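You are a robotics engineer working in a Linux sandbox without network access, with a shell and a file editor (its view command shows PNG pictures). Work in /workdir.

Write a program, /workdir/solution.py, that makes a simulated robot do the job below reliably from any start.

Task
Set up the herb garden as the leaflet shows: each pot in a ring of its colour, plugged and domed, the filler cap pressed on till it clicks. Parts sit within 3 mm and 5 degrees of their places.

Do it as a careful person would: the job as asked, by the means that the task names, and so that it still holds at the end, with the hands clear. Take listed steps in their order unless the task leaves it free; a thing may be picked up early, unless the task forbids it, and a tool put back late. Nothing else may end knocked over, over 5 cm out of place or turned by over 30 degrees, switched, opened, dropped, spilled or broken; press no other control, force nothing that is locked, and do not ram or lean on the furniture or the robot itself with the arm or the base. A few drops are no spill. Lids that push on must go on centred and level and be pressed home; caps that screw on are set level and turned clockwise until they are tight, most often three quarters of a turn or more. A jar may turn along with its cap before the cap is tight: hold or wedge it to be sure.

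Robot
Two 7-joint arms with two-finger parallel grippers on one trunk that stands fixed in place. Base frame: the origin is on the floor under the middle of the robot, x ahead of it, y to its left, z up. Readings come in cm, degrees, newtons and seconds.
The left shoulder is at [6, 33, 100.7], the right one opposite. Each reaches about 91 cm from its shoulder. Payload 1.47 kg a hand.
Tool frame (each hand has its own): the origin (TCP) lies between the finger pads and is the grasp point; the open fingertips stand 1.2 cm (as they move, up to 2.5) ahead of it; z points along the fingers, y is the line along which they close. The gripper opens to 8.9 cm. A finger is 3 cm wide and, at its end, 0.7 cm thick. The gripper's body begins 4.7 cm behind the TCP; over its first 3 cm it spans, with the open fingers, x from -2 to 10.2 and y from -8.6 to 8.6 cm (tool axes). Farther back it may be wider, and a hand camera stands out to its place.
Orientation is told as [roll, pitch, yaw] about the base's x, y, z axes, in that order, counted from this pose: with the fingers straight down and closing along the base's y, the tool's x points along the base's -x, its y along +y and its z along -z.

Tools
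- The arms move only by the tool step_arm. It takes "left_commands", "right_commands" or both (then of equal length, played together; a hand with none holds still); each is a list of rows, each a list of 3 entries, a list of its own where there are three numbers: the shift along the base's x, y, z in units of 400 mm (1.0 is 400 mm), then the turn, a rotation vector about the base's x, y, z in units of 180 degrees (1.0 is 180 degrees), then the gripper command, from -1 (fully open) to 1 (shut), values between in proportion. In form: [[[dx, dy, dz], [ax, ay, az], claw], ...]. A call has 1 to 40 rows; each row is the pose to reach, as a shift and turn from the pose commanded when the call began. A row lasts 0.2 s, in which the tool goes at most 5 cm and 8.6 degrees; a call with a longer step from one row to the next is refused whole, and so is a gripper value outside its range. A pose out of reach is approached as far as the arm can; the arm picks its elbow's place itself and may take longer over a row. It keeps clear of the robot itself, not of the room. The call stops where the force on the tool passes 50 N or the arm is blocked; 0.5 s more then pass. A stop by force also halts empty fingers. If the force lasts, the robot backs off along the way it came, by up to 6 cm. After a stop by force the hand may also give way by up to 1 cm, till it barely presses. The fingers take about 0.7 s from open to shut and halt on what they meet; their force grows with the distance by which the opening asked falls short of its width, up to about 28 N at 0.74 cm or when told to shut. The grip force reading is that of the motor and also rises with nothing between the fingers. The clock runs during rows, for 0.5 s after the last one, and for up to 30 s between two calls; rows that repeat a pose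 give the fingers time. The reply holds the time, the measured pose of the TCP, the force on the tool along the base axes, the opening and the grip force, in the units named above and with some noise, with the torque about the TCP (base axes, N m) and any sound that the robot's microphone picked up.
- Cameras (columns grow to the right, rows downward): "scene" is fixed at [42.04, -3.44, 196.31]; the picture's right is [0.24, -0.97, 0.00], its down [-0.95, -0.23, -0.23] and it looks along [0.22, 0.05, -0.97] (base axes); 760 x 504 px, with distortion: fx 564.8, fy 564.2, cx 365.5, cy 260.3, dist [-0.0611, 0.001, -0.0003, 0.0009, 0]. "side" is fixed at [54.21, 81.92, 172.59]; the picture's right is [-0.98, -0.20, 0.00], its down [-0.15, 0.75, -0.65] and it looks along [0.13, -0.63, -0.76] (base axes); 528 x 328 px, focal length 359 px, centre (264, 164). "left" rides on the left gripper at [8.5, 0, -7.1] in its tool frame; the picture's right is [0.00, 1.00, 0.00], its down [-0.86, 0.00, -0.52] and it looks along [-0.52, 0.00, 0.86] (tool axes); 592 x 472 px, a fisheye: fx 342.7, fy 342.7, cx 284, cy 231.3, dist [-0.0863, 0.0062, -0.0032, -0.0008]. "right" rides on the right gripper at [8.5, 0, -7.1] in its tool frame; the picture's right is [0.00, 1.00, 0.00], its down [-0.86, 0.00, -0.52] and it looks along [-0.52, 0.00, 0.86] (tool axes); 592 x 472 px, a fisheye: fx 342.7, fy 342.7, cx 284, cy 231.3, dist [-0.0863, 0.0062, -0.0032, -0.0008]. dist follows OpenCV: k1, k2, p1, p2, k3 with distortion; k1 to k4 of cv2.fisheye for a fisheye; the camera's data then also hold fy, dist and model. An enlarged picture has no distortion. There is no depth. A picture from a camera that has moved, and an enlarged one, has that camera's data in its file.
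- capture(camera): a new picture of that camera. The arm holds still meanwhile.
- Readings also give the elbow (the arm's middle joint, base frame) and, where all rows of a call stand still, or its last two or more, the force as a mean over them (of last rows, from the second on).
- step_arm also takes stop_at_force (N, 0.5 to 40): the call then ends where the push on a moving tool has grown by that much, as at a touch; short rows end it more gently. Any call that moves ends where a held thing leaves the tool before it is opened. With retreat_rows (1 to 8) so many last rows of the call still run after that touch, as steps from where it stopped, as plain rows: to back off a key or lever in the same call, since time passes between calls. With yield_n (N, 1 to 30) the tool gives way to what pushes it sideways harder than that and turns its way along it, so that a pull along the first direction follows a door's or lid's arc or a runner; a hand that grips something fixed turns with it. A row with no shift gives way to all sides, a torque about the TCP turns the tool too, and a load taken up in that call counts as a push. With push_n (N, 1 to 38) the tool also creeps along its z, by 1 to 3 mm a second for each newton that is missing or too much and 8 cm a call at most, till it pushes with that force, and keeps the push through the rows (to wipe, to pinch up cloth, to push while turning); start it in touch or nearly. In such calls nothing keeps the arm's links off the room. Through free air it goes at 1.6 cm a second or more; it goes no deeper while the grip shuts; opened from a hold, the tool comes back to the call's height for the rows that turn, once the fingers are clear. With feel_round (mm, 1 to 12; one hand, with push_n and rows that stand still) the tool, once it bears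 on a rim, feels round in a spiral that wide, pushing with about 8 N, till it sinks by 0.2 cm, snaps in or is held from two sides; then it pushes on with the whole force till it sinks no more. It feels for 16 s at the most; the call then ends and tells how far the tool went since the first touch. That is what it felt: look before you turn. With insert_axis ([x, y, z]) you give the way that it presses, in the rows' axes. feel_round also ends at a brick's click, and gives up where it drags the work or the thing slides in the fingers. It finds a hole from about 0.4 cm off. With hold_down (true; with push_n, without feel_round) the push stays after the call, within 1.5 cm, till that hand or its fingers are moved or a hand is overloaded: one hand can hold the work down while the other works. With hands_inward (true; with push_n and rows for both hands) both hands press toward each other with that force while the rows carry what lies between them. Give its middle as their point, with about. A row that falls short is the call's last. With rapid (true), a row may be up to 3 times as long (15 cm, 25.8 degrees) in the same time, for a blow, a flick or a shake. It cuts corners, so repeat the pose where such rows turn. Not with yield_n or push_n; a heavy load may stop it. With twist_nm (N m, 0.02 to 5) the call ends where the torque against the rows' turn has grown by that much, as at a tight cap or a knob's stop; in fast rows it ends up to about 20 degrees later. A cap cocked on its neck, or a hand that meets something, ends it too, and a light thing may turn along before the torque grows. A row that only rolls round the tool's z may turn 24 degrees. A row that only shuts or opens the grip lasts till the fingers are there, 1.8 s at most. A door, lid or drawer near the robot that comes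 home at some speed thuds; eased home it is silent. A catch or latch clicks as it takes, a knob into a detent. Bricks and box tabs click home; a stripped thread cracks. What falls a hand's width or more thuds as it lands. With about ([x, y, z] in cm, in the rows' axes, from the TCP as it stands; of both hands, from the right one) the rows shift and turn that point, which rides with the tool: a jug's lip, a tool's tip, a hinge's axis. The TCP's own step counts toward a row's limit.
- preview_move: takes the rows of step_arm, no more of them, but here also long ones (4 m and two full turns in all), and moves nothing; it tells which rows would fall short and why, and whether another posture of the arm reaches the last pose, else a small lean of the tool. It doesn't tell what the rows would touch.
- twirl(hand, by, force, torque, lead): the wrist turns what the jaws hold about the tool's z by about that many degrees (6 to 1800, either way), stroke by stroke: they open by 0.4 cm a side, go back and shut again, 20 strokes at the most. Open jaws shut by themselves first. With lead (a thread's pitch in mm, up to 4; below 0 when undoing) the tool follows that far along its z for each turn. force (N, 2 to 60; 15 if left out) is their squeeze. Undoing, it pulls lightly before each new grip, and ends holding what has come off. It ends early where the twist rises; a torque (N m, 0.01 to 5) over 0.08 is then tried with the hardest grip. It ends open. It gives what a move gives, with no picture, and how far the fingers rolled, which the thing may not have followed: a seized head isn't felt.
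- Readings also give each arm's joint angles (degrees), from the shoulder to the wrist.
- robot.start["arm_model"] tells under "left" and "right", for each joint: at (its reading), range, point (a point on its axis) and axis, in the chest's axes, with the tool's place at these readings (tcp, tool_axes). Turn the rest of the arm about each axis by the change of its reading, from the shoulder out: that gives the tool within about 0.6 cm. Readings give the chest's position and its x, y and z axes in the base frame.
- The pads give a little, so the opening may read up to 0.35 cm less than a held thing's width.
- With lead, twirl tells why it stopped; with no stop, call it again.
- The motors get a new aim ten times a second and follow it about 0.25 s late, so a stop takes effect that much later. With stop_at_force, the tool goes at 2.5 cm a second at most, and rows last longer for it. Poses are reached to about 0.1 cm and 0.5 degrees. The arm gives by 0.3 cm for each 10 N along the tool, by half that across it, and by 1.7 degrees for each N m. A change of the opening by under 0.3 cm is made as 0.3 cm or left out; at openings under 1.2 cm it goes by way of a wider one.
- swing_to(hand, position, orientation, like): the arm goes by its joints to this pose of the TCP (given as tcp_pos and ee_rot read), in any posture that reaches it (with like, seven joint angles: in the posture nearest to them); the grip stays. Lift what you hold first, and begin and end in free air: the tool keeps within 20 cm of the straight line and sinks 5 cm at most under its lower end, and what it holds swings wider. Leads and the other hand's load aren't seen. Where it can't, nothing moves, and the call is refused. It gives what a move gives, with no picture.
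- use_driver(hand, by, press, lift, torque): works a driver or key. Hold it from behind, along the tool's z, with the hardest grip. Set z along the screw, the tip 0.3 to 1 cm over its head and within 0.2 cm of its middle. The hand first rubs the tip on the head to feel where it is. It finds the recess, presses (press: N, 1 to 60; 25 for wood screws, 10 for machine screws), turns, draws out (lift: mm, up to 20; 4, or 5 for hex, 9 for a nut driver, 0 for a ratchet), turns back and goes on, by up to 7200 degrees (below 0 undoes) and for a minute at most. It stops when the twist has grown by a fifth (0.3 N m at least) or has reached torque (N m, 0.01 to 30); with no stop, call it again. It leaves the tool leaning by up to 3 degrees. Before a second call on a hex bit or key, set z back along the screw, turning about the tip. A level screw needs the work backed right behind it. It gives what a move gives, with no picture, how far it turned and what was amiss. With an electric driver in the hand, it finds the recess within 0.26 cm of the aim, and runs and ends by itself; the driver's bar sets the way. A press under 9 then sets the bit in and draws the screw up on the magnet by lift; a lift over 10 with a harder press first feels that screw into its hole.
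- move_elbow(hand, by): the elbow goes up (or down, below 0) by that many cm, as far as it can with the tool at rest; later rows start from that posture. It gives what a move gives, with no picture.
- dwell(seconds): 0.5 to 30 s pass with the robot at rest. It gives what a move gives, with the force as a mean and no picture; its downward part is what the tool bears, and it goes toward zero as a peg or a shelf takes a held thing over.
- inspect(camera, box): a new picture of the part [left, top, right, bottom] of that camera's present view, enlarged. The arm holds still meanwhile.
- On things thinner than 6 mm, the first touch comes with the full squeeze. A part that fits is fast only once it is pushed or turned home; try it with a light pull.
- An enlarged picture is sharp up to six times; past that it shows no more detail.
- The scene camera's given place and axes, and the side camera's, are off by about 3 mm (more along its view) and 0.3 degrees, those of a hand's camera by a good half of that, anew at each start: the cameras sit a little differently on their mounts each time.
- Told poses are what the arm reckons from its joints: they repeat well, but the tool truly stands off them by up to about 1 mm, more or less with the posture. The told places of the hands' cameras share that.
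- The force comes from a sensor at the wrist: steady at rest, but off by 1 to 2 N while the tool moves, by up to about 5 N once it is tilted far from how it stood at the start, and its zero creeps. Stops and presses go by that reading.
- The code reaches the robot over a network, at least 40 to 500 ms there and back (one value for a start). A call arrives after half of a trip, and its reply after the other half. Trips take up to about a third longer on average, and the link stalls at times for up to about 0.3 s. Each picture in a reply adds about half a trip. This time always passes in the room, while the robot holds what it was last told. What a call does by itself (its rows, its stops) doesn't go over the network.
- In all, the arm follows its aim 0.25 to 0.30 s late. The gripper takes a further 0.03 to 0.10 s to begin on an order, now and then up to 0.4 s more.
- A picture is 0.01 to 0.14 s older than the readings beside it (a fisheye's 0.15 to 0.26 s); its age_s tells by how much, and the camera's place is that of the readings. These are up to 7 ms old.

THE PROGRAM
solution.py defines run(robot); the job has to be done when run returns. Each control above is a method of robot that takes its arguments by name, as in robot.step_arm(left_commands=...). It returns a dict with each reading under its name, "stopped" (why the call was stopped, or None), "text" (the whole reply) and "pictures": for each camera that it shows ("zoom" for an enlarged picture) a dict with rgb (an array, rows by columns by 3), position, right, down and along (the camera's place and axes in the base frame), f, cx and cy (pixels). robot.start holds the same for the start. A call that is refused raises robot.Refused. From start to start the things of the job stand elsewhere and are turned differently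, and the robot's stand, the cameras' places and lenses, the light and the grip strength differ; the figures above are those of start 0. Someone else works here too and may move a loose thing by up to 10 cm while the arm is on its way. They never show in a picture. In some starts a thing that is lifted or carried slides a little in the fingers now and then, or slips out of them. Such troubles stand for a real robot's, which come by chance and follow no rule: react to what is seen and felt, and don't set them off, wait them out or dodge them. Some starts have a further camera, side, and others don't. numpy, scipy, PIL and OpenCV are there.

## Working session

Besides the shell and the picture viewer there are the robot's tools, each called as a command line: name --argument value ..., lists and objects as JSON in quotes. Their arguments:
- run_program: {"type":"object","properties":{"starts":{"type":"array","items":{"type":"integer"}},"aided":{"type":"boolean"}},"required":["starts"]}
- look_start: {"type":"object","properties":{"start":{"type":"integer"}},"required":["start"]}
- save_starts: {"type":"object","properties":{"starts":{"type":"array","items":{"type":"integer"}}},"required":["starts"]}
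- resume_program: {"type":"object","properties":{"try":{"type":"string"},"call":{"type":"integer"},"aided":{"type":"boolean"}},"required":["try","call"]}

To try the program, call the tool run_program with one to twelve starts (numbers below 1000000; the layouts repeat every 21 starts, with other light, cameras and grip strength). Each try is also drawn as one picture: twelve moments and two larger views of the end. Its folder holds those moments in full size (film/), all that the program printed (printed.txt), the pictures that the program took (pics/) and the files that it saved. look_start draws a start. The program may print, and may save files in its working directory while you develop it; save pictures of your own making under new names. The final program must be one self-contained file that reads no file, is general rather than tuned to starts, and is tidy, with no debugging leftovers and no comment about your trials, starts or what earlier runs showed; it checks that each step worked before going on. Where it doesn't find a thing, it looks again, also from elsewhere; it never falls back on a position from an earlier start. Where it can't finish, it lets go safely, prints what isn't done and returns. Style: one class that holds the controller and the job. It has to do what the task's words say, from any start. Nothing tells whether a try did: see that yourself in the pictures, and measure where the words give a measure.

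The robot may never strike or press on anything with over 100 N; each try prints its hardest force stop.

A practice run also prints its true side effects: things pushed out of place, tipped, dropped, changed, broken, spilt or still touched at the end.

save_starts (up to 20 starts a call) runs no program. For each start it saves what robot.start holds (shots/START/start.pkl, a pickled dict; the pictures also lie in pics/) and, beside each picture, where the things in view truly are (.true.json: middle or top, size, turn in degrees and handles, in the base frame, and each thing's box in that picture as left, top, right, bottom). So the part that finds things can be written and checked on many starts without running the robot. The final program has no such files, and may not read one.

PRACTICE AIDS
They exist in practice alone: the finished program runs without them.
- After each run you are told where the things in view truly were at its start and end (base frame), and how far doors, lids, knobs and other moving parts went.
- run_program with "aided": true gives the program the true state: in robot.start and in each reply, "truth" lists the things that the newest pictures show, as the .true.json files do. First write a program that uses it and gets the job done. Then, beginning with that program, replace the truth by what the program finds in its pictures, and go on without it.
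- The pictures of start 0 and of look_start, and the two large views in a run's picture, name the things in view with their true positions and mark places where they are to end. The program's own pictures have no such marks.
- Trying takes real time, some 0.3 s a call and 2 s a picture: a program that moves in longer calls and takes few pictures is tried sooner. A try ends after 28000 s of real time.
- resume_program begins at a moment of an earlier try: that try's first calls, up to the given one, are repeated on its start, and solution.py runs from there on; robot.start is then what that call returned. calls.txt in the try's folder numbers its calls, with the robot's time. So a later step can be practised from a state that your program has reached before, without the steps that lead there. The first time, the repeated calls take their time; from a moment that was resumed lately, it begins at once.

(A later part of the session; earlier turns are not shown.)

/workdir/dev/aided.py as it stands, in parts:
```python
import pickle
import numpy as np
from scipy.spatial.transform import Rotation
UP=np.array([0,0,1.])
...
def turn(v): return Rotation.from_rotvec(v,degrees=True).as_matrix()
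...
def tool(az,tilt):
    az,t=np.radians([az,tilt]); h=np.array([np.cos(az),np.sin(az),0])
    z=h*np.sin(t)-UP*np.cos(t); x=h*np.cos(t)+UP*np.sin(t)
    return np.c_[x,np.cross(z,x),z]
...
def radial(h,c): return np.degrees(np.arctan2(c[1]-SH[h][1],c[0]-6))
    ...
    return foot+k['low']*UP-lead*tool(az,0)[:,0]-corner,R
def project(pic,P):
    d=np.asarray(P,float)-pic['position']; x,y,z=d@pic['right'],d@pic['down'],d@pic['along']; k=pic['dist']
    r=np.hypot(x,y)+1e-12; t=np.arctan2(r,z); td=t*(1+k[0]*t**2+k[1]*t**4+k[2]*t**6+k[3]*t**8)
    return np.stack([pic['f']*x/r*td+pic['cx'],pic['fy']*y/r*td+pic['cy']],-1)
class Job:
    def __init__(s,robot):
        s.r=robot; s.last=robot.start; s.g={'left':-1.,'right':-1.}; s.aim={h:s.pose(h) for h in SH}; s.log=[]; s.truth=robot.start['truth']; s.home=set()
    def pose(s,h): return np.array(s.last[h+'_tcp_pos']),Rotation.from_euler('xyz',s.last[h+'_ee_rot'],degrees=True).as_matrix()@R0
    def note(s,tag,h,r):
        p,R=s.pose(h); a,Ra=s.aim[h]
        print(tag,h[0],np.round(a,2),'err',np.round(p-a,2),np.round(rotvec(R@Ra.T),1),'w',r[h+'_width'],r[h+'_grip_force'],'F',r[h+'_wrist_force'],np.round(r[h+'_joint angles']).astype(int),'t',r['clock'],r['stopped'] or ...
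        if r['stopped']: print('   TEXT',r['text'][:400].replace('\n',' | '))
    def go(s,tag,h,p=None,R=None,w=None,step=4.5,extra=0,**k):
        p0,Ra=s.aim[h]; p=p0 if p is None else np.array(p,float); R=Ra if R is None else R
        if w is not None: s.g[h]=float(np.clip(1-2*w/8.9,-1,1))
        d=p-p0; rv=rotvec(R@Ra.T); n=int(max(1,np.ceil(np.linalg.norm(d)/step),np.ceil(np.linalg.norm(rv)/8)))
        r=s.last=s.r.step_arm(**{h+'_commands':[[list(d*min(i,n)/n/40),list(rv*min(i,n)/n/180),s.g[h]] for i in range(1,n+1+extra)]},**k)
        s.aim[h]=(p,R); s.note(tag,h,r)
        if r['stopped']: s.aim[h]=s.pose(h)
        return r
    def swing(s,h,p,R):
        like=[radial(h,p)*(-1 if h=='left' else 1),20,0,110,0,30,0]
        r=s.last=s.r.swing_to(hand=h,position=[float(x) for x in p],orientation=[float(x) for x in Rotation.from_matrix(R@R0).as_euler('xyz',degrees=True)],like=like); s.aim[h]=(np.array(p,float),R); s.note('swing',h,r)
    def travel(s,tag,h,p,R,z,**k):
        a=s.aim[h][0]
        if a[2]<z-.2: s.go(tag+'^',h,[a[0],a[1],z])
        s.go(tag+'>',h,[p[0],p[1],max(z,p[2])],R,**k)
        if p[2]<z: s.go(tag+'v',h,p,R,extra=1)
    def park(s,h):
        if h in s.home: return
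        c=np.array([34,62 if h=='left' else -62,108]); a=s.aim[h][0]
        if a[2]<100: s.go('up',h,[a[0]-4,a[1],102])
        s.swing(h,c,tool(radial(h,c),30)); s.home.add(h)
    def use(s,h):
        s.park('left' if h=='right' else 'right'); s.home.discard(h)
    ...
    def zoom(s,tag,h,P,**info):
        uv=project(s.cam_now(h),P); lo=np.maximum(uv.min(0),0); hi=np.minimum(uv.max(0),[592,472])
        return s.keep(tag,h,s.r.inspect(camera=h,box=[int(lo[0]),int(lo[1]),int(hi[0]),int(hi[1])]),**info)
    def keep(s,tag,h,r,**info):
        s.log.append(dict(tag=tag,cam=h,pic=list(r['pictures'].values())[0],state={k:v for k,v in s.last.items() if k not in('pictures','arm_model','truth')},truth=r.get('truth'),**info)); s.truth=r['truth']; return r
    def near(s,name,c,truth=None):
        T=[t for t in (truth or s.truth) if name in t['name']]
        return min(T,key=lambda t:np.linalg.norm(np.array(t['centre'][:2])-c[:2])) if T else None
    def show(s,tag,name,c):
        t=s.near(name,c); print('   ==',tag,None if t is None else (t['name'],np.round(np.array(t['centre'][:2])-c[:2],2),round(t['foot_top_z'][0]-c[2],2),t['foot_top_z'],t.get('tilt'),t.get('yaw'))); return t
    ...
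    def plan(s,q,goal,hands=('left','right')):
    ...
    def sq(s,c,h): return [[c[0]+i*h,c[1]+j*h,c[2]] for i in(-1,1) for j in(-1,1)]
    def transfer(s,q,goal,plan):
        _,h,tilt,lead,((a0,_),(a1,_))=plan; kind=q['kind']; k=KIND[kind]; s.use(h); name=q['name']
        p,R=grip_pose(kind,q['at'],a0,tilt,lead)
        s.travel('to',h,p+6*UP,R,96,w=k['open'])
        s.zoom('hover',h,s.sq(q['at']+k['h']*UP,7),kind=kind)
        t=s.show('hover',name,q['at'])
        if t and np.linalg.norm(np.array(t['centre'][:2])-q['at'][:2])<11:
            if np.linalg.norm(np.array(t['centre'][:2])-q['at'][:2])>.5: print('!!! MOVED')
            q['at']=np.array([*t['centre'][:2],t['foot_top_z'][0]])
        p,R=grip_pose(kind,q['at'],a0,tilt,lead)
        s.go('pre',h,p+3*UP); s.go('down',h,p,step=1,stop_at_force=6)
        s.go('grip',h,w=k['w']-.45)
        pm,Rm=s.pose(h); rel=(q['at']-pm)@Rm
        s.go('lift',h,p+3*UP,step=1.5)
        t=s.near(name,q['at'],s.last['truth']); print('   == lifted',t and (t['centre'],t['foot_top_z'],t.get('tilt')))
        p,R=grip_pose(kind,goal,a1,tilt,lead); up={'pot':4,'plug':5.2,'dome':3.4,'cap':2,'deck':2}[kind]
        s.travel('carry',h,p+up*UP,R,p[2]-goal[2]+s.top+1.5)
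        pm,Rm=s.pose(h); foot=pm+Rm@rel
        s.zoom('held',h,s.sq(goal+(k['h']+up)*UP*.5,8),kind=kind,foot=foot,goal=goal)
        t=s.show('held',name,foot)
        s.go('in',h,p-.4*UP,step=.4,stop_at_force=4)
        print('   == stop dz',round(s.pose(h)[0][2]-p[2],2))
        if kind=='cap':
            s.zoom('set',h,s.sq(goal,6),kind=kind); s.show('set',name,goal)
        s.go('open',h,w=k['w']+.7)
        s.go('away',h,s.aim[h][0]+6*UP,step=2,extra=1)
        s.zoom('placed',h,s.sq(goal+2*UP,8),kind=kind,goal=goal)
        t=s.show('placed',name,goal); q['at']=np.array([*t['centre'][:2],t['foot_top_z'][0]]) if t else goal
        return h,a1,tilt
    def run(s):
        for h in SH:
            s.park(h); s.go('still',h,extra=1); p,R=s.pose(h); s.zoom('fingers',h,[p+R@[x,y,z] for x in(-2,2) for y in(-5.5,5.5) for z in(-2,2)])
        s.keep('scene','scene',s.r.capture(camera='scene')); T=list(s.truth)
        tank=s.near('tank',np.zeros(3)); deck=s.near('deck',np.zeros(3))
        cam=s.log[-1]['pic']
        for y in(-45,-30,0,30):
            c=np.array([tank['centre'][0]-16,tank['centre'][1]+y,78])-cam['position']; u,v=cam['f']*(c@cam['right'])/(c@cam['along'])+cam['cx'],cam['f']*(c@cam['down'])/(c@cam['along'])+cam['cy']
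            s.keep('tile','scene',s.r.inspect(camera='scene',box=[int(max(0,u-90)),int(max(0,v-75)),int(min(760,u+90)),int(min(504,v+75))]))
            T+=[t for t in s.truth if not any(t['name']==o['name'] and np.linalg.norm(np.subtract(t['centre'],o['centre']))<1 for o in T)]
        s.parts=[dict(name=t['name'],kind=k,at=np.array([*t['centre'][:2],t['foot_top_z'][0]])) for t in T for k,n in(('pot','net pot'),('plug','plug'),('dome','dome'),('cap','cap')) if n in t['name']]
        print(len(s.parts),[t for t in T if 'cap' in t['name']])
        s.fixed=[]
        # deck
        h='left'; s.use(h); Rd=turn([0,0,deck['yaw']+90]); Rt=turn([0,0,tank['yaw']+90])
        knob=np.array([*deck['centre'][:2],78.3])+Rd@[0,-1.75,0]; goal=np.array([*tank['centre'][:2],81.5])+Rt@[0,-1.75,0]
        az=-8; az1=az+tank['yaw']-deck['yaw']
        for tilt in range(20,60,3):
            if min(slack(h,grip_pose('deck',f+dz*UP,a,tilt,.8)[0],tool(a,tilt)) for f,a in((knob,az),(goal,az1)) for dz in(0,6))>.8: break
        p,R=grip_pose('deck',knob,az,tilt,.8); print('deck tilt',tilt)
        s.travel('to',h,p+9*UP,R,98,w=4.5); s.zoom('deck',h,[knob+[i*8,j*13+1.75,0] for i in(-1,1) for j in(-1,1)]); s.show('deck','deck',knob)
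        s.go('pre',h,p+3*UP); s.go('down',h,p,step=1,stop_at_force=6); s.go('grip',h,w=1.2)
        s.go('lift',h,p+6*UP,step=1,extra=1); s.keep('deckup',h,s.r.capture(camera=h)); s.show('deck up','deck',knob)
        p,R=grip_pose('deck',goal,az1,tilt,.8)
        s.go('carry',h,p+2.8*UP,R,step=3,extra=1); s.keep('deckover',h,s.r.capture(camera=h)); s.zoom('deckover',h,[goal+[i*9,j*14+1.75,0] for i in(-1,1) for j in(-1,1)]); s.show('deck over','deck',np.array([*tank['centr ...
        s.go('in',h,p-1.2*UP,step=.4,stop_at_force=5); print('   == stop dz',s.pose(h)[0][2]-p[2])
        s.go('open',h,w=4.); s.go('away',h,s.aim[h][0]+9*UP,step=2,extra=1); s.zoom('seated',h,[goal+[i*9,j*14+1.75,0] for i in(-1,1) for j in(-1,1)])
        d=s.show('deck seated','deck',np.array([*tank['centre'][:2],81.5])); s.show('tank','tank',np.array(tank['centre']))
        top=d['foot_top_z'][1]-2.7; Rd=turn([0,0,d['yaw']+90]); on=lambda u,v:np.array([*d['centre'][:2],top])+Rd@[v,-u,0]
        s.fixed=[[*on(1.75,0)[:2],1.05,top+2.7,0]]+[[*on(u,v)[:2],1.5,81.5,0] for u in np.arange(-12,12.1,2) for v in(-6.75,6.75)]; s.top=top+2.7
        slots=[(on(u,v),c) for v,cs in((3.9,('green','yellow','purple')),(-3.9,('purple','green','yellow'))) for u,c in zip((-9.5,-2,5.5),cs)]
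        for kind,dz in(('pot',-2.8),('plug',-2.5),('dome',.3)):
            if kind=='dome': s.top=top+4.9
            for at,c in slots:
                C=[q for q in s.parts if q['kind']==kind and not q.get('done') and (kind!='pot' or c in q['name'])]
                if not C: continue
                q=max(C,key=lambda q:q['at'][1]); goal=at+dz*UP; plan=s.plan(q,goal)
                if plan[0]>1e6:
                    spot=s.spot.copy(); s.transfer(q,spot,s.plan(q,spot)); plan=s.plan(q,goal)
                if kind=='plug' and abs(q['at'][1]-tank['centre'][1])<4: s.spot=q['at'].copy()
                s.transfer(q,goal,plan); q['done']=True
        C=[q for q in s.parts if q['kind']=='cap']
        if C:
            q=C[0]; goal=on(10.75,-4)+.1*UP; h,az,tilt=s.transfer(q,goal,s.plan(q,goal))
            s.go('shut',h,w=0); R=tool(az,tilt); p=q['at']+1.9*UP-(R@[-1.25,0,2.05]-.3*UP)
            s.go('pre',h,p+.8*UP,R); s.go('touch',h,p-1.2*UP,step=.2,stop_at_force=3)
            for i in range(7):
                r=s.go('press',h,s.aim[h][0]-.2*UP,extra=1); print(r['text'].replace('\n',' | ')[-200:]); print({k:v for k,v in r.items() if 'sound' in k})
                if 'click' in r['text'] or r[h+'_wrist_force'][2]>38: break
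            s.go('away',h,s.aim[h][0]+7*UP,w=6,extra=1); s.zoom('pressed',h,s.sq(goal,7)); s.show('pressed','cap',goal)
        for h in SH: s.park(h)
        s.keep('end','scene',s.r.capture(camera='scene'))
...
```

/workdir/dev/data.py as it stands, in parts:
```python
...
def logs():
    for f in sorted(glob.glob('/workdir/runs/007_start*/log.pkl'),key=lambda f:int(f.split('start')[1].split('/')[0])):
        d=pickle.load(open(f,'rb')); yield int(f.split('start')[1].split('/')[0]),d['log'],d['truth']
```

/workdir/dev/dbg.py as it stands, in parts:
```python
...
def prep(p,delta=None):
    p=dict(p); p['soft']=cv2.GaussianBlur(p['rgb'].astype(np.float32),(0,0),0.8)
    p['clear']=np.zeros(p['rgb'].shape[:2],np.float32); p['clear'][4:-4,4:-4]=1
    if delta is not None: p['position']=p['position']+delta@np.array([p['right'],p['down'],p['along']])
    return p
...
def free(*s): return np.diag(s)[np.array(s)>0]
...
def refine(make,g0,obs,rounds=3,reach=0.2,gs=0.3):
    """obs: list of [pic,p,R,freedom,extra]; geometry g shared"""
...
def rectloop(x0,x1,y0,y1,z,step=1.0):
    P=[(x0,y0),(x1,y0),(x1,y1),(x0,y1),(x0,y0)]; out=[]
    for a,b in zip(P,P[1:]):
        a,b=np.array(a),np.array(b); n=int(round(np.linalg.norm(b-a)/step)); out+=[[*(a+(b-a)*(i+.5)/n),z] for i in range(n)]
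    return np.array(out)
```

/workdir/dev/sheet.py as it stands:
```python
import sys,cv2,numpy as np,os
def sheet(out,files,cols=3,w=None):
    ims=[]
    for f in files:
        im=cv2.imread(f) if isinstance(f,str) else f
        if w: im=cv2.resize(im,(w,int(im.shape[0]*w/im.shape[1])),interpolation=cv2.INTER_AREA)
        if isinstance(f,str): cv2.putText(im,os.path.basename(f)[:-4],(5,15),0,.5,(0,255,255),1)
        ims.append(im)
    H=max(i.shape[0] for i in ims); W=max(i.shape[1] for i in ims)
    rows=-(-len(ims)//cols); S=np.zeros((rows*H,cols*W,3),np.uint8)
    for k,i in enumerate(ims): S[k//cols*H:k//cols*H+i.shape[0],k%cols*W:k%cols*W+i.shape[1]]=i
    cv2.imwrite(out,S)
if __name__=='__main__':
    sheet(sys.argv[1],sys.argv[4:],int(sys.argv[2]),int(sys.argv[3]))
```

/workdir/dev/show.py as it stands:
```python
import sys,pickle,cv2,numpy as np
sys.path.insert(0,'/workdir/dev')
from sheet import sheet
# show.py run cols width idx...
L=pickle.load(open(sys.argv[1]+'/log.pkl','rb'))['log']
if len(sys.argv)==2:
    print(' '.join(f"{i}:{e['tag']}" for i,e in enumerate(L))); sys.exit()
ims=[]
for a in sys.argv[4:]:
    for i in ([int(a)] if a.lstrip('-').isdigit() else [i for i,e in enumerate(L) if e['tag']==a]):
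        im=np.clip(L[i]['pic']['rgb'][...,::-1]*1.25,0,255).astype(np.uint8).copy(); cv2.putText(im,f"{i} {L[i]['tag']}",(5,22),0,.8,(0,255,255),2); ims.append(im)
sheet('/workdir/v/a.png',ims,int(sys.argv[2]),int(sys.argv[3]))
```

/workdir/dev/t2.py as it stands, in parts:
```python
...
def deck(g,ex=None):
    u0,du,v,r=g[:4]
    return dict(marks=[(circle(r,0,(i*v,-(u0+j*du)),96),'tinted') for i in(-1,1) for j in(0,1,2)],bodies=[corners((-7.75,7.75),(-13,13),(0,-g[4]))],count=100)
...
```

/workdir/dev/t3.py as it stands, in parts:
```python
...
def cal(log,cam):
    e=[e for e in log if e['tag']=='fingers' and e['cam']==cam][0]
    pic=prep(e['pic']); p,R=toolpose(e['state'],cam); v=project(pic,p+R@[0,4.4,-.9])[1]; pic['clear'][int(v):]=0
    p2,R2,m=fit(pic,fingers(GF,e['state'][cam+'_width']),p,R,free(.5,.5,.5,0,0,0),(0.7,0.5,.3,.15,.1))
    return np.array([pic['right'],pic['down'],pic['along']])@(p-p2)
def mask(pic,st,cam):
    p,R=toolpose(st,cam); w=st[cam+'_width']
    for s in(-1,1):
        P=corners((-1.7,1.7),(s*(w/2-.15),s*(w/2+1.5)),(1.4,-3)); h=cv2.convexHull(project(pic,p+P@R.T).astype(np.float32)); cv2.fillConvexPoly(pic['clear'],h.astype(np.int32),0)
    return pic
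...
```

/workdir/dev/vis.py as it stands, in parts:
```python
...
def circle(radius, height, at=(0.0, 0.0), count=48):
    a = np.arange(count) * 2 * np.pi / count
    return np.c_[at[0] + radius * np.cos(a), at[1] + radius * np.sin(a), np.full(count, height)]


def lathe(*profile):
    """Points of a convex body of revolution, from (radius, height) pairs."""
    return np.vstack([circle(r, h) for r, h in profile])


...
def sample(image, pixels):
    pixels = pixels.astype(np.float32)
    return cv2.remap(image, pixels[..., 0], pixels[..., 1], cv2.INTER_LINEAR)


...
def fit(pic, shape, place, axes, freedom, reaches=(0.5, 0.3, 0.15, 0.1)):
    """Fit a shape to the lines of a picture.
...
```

View /workdir/v/a.png

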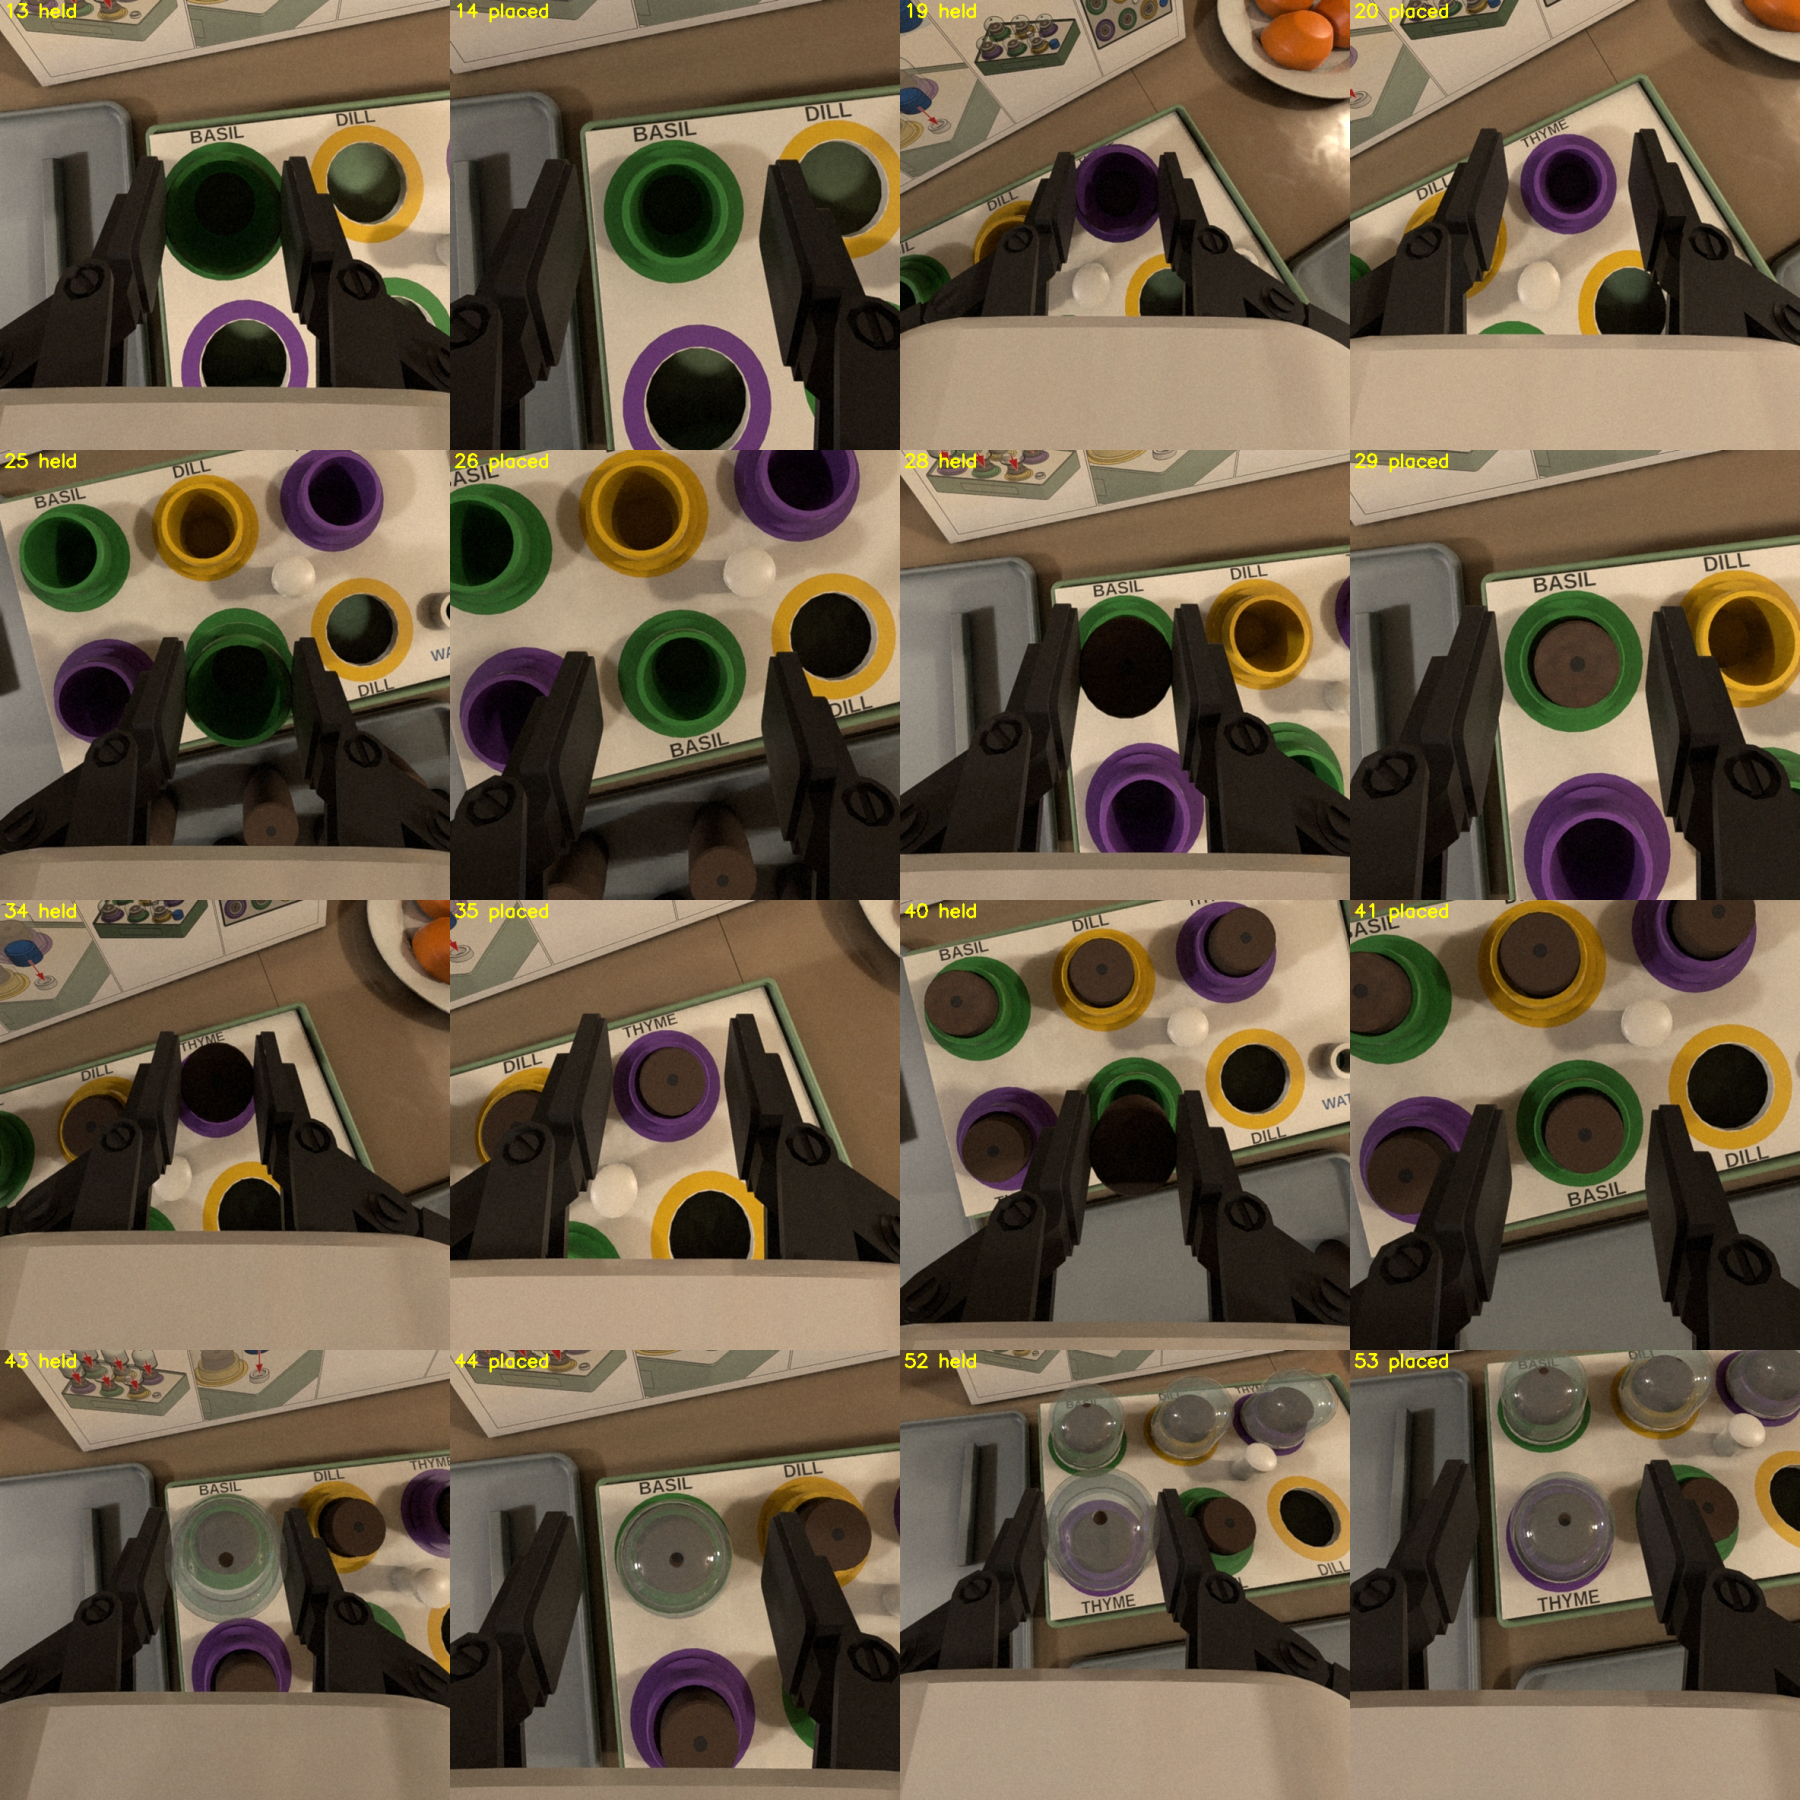

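```bash
cd /workdir
cat > dev/t5.py <<'EOF'
from t3 import *
def tank(g,ex=None):
    ox,oy,ix,iy=g
    return dict(marks=[(rectloop(-ox,ox,-oy,oy,0,.5),'edge'),(rectloop(-ix,ix,-iy,iy,0,.5),'edge')])
def dk(g,ex=None):
    u0,du,v,r,ox,oy=g
    return dict(marks=[(circle(r,0,(i*v,-(u0+j*du)),96),'tinted') for i in(-1,1) for j in(0,1,2)]+[(rectloop(-ox,ox,-oy,oy,0,.5),'edge')])
if __name__=='__main__':
    obs=[];D=[]
    for s,log,T in logs():
        d=cal(log,'left')
        for e in log:
            if e['tag'] in('tank','deck') and 'dist' not in e['pic']:
                pic=mask(prep(e['pic'],d),e['state'],'left'); t=T[0 if e['tag']=='tank' else 1]
                (obs if e['tag']=='tank' else D).append([pic,np.array([*t['centre'][:2],81.5 if e['tag']=='tank' else 78.2]),turn([0,0,t['yaw']+90]),free(.2,.2,.02,0,0,.5),s])
    g=refine(tank,[8.25,13.5,7.85,13.1],obs,4,reach=.15,gs=.15)
    gd=refine(dk,[-9.5,7.5,3.9,3,7.75,13],D,4,reach=.15,gs=.15)
    for o in obs:
        p,R,m=fit(o[0],tank(g),o[1],o[2],free(.3,.3,.3,0,0,1),(.2,.15,.1,.1)); print(o[4],np.round(p-o[1],2),np.round(Rotation.from_matrix(R@o[2].T).as_rotvec(degrees=True),2),round(m,2))
    # rectified view
    ims=[]
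    for o in obs[:3]:
        pic=o[0]; p,R,m=fit(pic,tank(g),o[1],o[2],free(.3,.3,.02,0,0,1),(.2,.15,.1,.1)); k=45
        x,y=np.meshgrid(np.arange(10,-10,-1/k),np.arange(15,-15,-1/k),indexing='ij')
        im=sample(np.clip(pic['rgb']*1.7,0,255).astype(np.uint8),project(pic,p+np.stack([x,y,0*x],-1)@R.T))[...,::-1].copy()
        for a,b in((g[0],g[1]),(g[2],g[3])):
            for q in rectloop(-a,a,-b,b,0,1): cv2.circle(im,(int((15-q[1])*k),int((10-q[0])*k)),1,(0,0,255),-1)
        ims.append(im)
    sheet('../v/a.png',ims[:2],1)
EOF
cd dev && python3 t5.py
```

```text
[ 8.174 13.485  7.836 13.089] match 0.552
[ 8.167 13.465  7.833 13.075] match 0.854
[ 8.166 13.461  7.832 13.066] match 0.859
[ 8.166 13.451  7.832 13.053] match 0.865
[-9.491  7.491  3.895  2.996  7.73  12.967] match 0.843
[-9.487  7.486  3.893  2.994  7.724 12.959] match 0.882
[-9.491  7.486  3.893  2.996  7.722 12.959] match 0.886
[-9.493  7.487  3.893  2.997  7.722 12.959] match 0.879
7 [ 0.02 -0.03 -0.07] [ 0.    0.   -0.01] 0.87
8 [0.06 0.11 0.02] [ 0.    0.   -0.33] 0.8
9 [-0.06  0.11 -0.06] [0.  0.  0.1] 0.89
10 [-0.06 -0.04 -0.02] [ 0.    0.   -0.23] 0.83
14 [0.03 0.08 0.03] [0.   0.   0.21] 0.85
15 [0.04 0.17 0.07] [ 0.   0.  -0.1] 0.88
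17 [-0.1   0.05 -0.07] [0.   0.   0.14] 0.88
18 [0.03 0.06 0.05] [ 0.    0.   -0.08] 0.85
```

View /workdir/v/a.png

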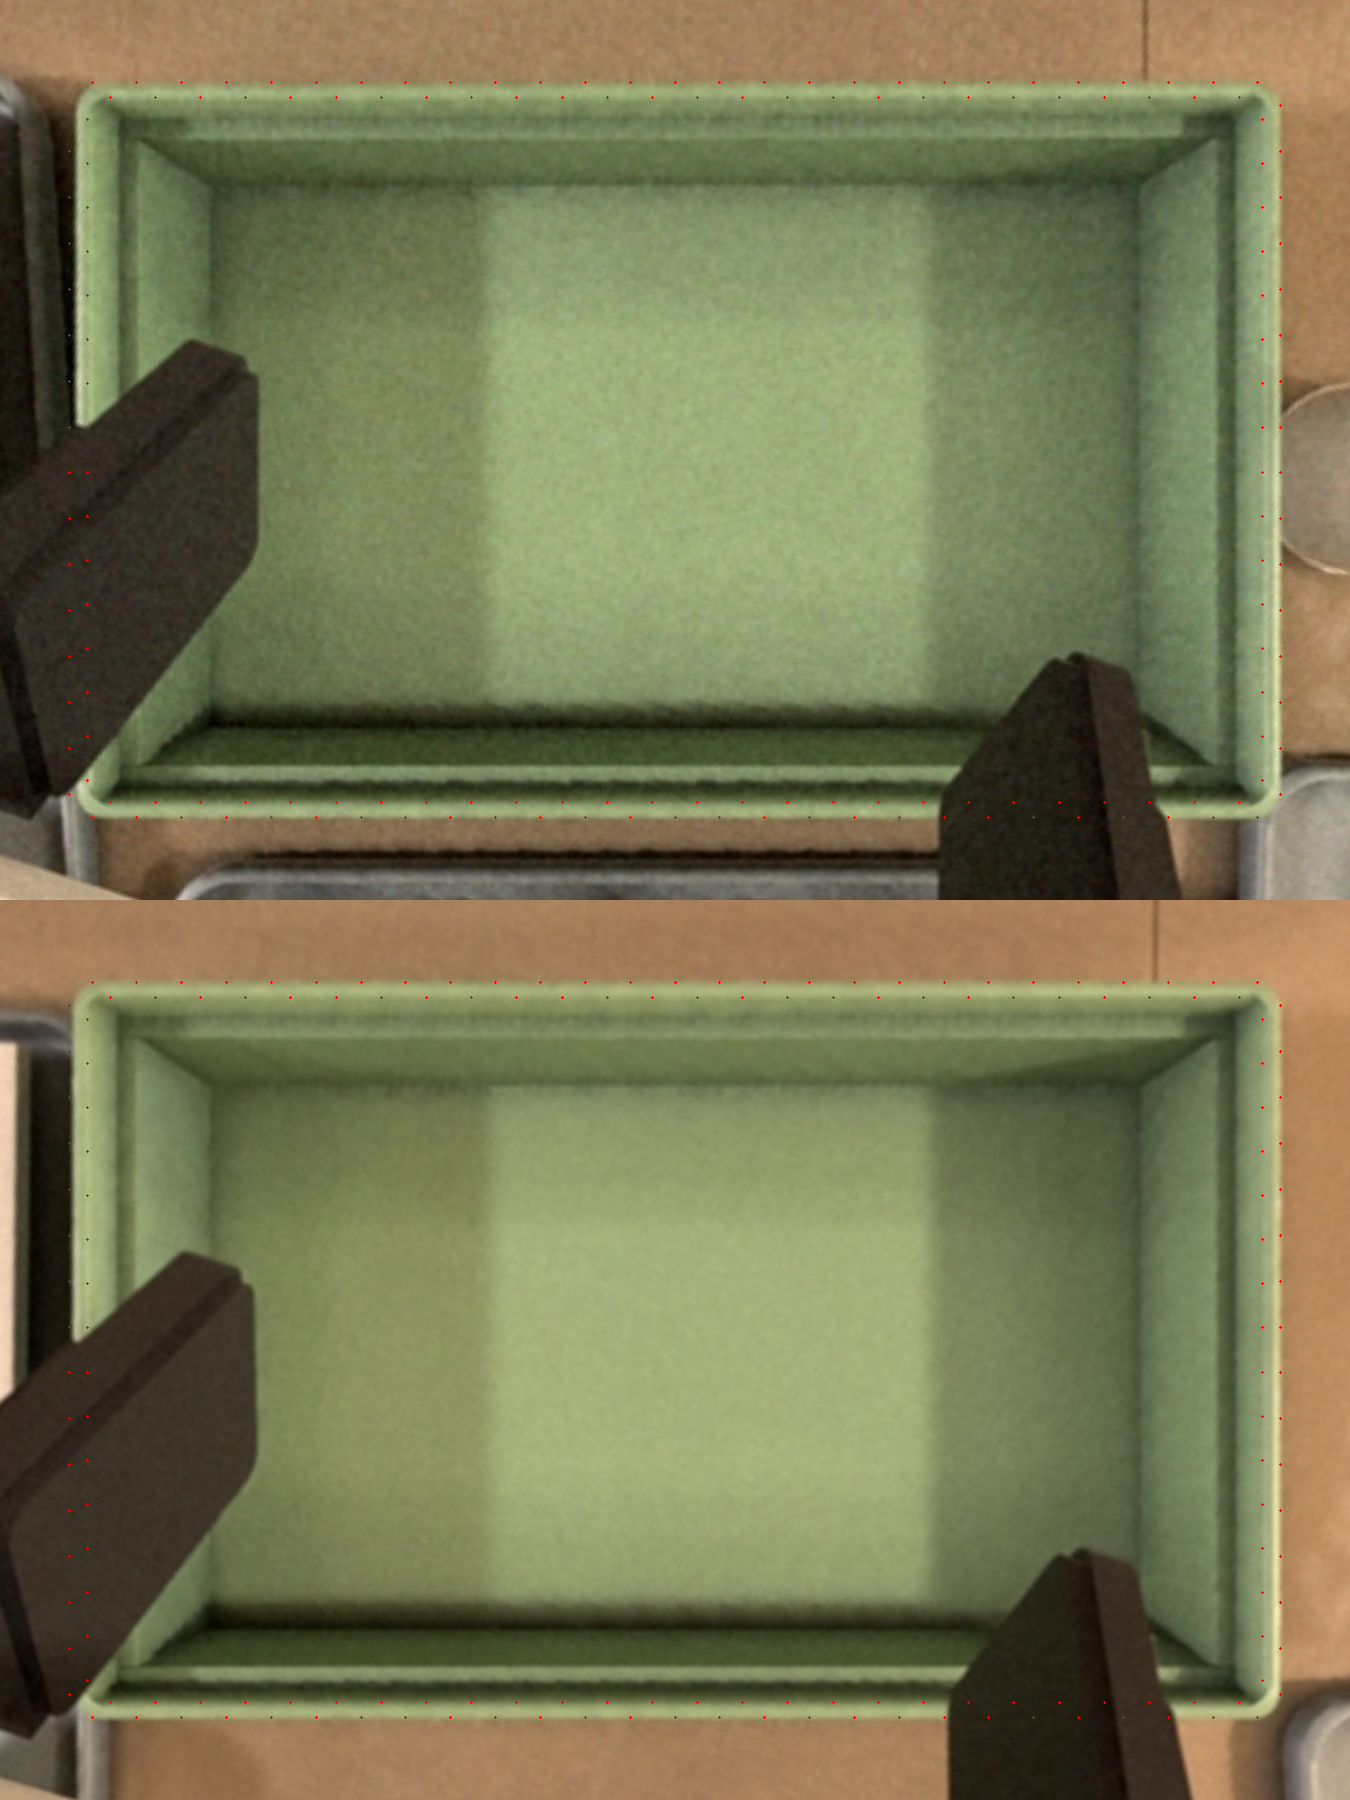

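```bash
cd /workdir && python3 - <<'EOF'
s=open('dev/aided.py').read()
vis=open('dev/vis.py').read()
s=s[:s.index('def project(pic,P)')]+s[s.index('class Job:'):]
s=vis+'\n'+s.replace("import pickle\n","import pickle,builtins\nLOG=open('log.txt','w')\ndef print(*a): builtins.print(*a,file=LOG,flush=True)\n")
s=s.replace("if r['stopped']: print('   TEXT',r['text'][:400].replace('\\n',' | '))","if 'sound' in r['text'] or 'heard' in r['text']: print('   SOUND',{k:v for k,v in r.items() if 'sound' in k or 'heard' in k},r['text'][-200:].replace('\\n',' | '))\n        if s.held:\n            t=s.near(s.held[0],p,r.get('truth')); c=np.array([*t['centre'][:2],t['foot_top_z'][0]]) if t else p; print('      rel',np.round(c-p-R@s.held[1],2),t and t.get('tilt'),np.round(c,1))")
s=s.replace("s.home=set()","s.home=set(); s.held=None")
s=s.replace("        if r['stopped']: s.aim[h]=s.pose(h)\n","        if r['stopped']: s.aim[h]=s.pose(h)\n        if r['stopped'] and 'force on the tool changed' not in r['stopped']:\n            print('!!! ODD',r['stopped'])\n            if s.held: raise Lost()\n")
s=s.replace("class Job:","class Lost(Exception): pass\nclass Job:")
s=s.replace("rel=(q['at']-pm)@Rm\n","rel=(q['at']-pm)@Rm; s.held=(name,rel) if kind!='cap' else None\n")
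s=s.replace("        s.go('open',h,w=k['w']+.7)\n","        s.held=None; s.go('open',h,w=k['w']+.7)\n")
s=s.replace("    def run(s):","""    def attempt(s,q,goal,plan):
        try: return s.transfer(q,goal,plan)
        except Lost:
            h=plan[1]; s.last=s.r.dwell(seconds=2); s.note('dwell',h,s.last); s.held=None; s.go('up',h,s.aim[h][0]+6*UP,w=8.9); s.keep('lost',h,s.r.capture(camera=h)); s.park(h); s.keep('lost','scene',s.r.capture(camera='scene'))
            print('LOST',[(t['name'],t['centre'],t.get('tilt')) for t in s.truth if t['name']==q['name']])
    def run(s):""")
s=s.replace("s.transfer(q,spot,s.plan(q,spot)); plan","s.attempt(q,spot,s.plan(q,spot)); plan").replace("s.transfer(q,goal,plan); q['done']=True","q['done']=True; s.attempt(q,goal,plan)")
# deck tilt-in
a=s.index("        s.go('in',h,p-1.2*UP"); b=s.index("        s.go('open',h,w=4.)")
s=s[:a]+"""        p=p-.5*UP; c=np.array([*tank['centre'][:2],80.4])+Rt@[-7.75,-13,0]; M=turn(Rt@[2,-3.2,0])
        at=lambda d,M:(c+Rt@d+M@(p-c),M@R)
        s.go('A',h,*at([.35,.35,1.7],M),step=1); s.go('B',h,*at([.35,.35,.55],M),step=.4,stop_at_force=6); s.show('B','deck',np.array([*tank['centre'][:2],80.4]))
        s.go('C',h,*at([-.15,-.15,.55],M),step=.15,extra=1); print('T',s.last[h+'_wrist_torque'],s.near('tank',p,s.last['truth'])['centre'])
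        s.go('D',h,*at([-.15,-.15,.55],np.eye(3)),step=.2,extra=1); print('T',s.last[h+'_wrist_torque'],s.near('tank',p,s.last['truth'])['centre'])
        s.go('in',h,*at([0,0,-.4],np.eye(3)),step=.2,stop_at_force=6); print('   == stop dz',s.pose(h)[0][2]-p[2])
"""+s[b:]
s=s.replace("knob=np.array([*deck['centre'][:2],78.3])","knob=np.array([*deck['centre'][:2],78.2])").replace("top=d['foot_top_z'][1]-2.7","top=d['foot_top_z'][1]-2.8").replace("top+2.7","top+2.8")
s=s.replace("s.show('deck','deck',knob)\n","t=s.show('deck','deck',knob)\n        if np.linalg.norm(np.subtract(t['centre'],deck['centre']))>.5: print('!!! MOVED deck',t['centre'],t['yaw'],deck['centre']); return\n")
s=s.replace("        for kind,dz in(('pot',-2.8),('plug',-2.5),('dome',.3)):","        slots=[slots[i] for i in(0,2,5,3,4)]\n        for kind,dz in(('pot',-2.8),('plug',-2.3),('dome',.3)):")
s=s.replace("        C=[q for q in s.parts if q['kind']=='cap']\n","""        h='right'; s.use(h); c=np.array([tank['centre'][0]-17.5,tank['centre'][1]-49,76.4]); s.travel('to',h,c+[-2,0,12],tool(radial(h,c),30),96,w=8.9)
        pic=s.zoom('cap',h,s.sq(c,10))['pictures']['zoom']; im=pic['rgb'].astype(int); v,u=np.nonzero((im[...,2]>im[...,0]*1.6+10)&(im[...,2]>im[...,1]*1.15)); C=[]
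        if len(u)>500:
            d=pic['along']+pic['right']*(np.median(u)-pic['cx'])/pic['f']+pic['down']*(np.median(v)-pic['cy'])/pic['f']; c=pic['position']+d*(78.3-pic['position'][2])/d[2]-1.9*UP
            pic=dict(pic,soft=cv2.GaussianBlur(pic['rgb'].astype(np.float32),(0,0),.8),clear=np.ones(im.shape[:2],np.float32))
            c,_,m=fit(pic,dict(bodies=[lathe((1.53,0),(1.53,1.9))]),c,np.eye(3),np.diag([.5,.5,.02,0,0,0])[:3]); print('cap',c,m)
            C=[dict(name='cap',kind='cap',at=c)]; s.parts+=C
""")
s=s.replace("goal=on(10.75,-4)+.1*UP; h,az,tilt=s.transfer(q,goal,s.plan(q,goal))","goal=on(10.75,-4)+.1*UP; h,az,tilt=s.transfer(q,goal,s.plan(q,goal,('right',)))")
s=s.replace("print(r['text'].replace('\\n',' | ')[-200:]); print({k:v for k,v in r.items() if 'sound' in k})","print('   cap top',round(s.pose(h)[0][2]-p[2]+2,2),r['text'].replace('\\n',' | ')[-120:])")
open('dev/aided2.py','w').write(s); open('solution.py','w').write(s)
EOF
python3 -m py_compile solution.py
```

```text
(no output)
```

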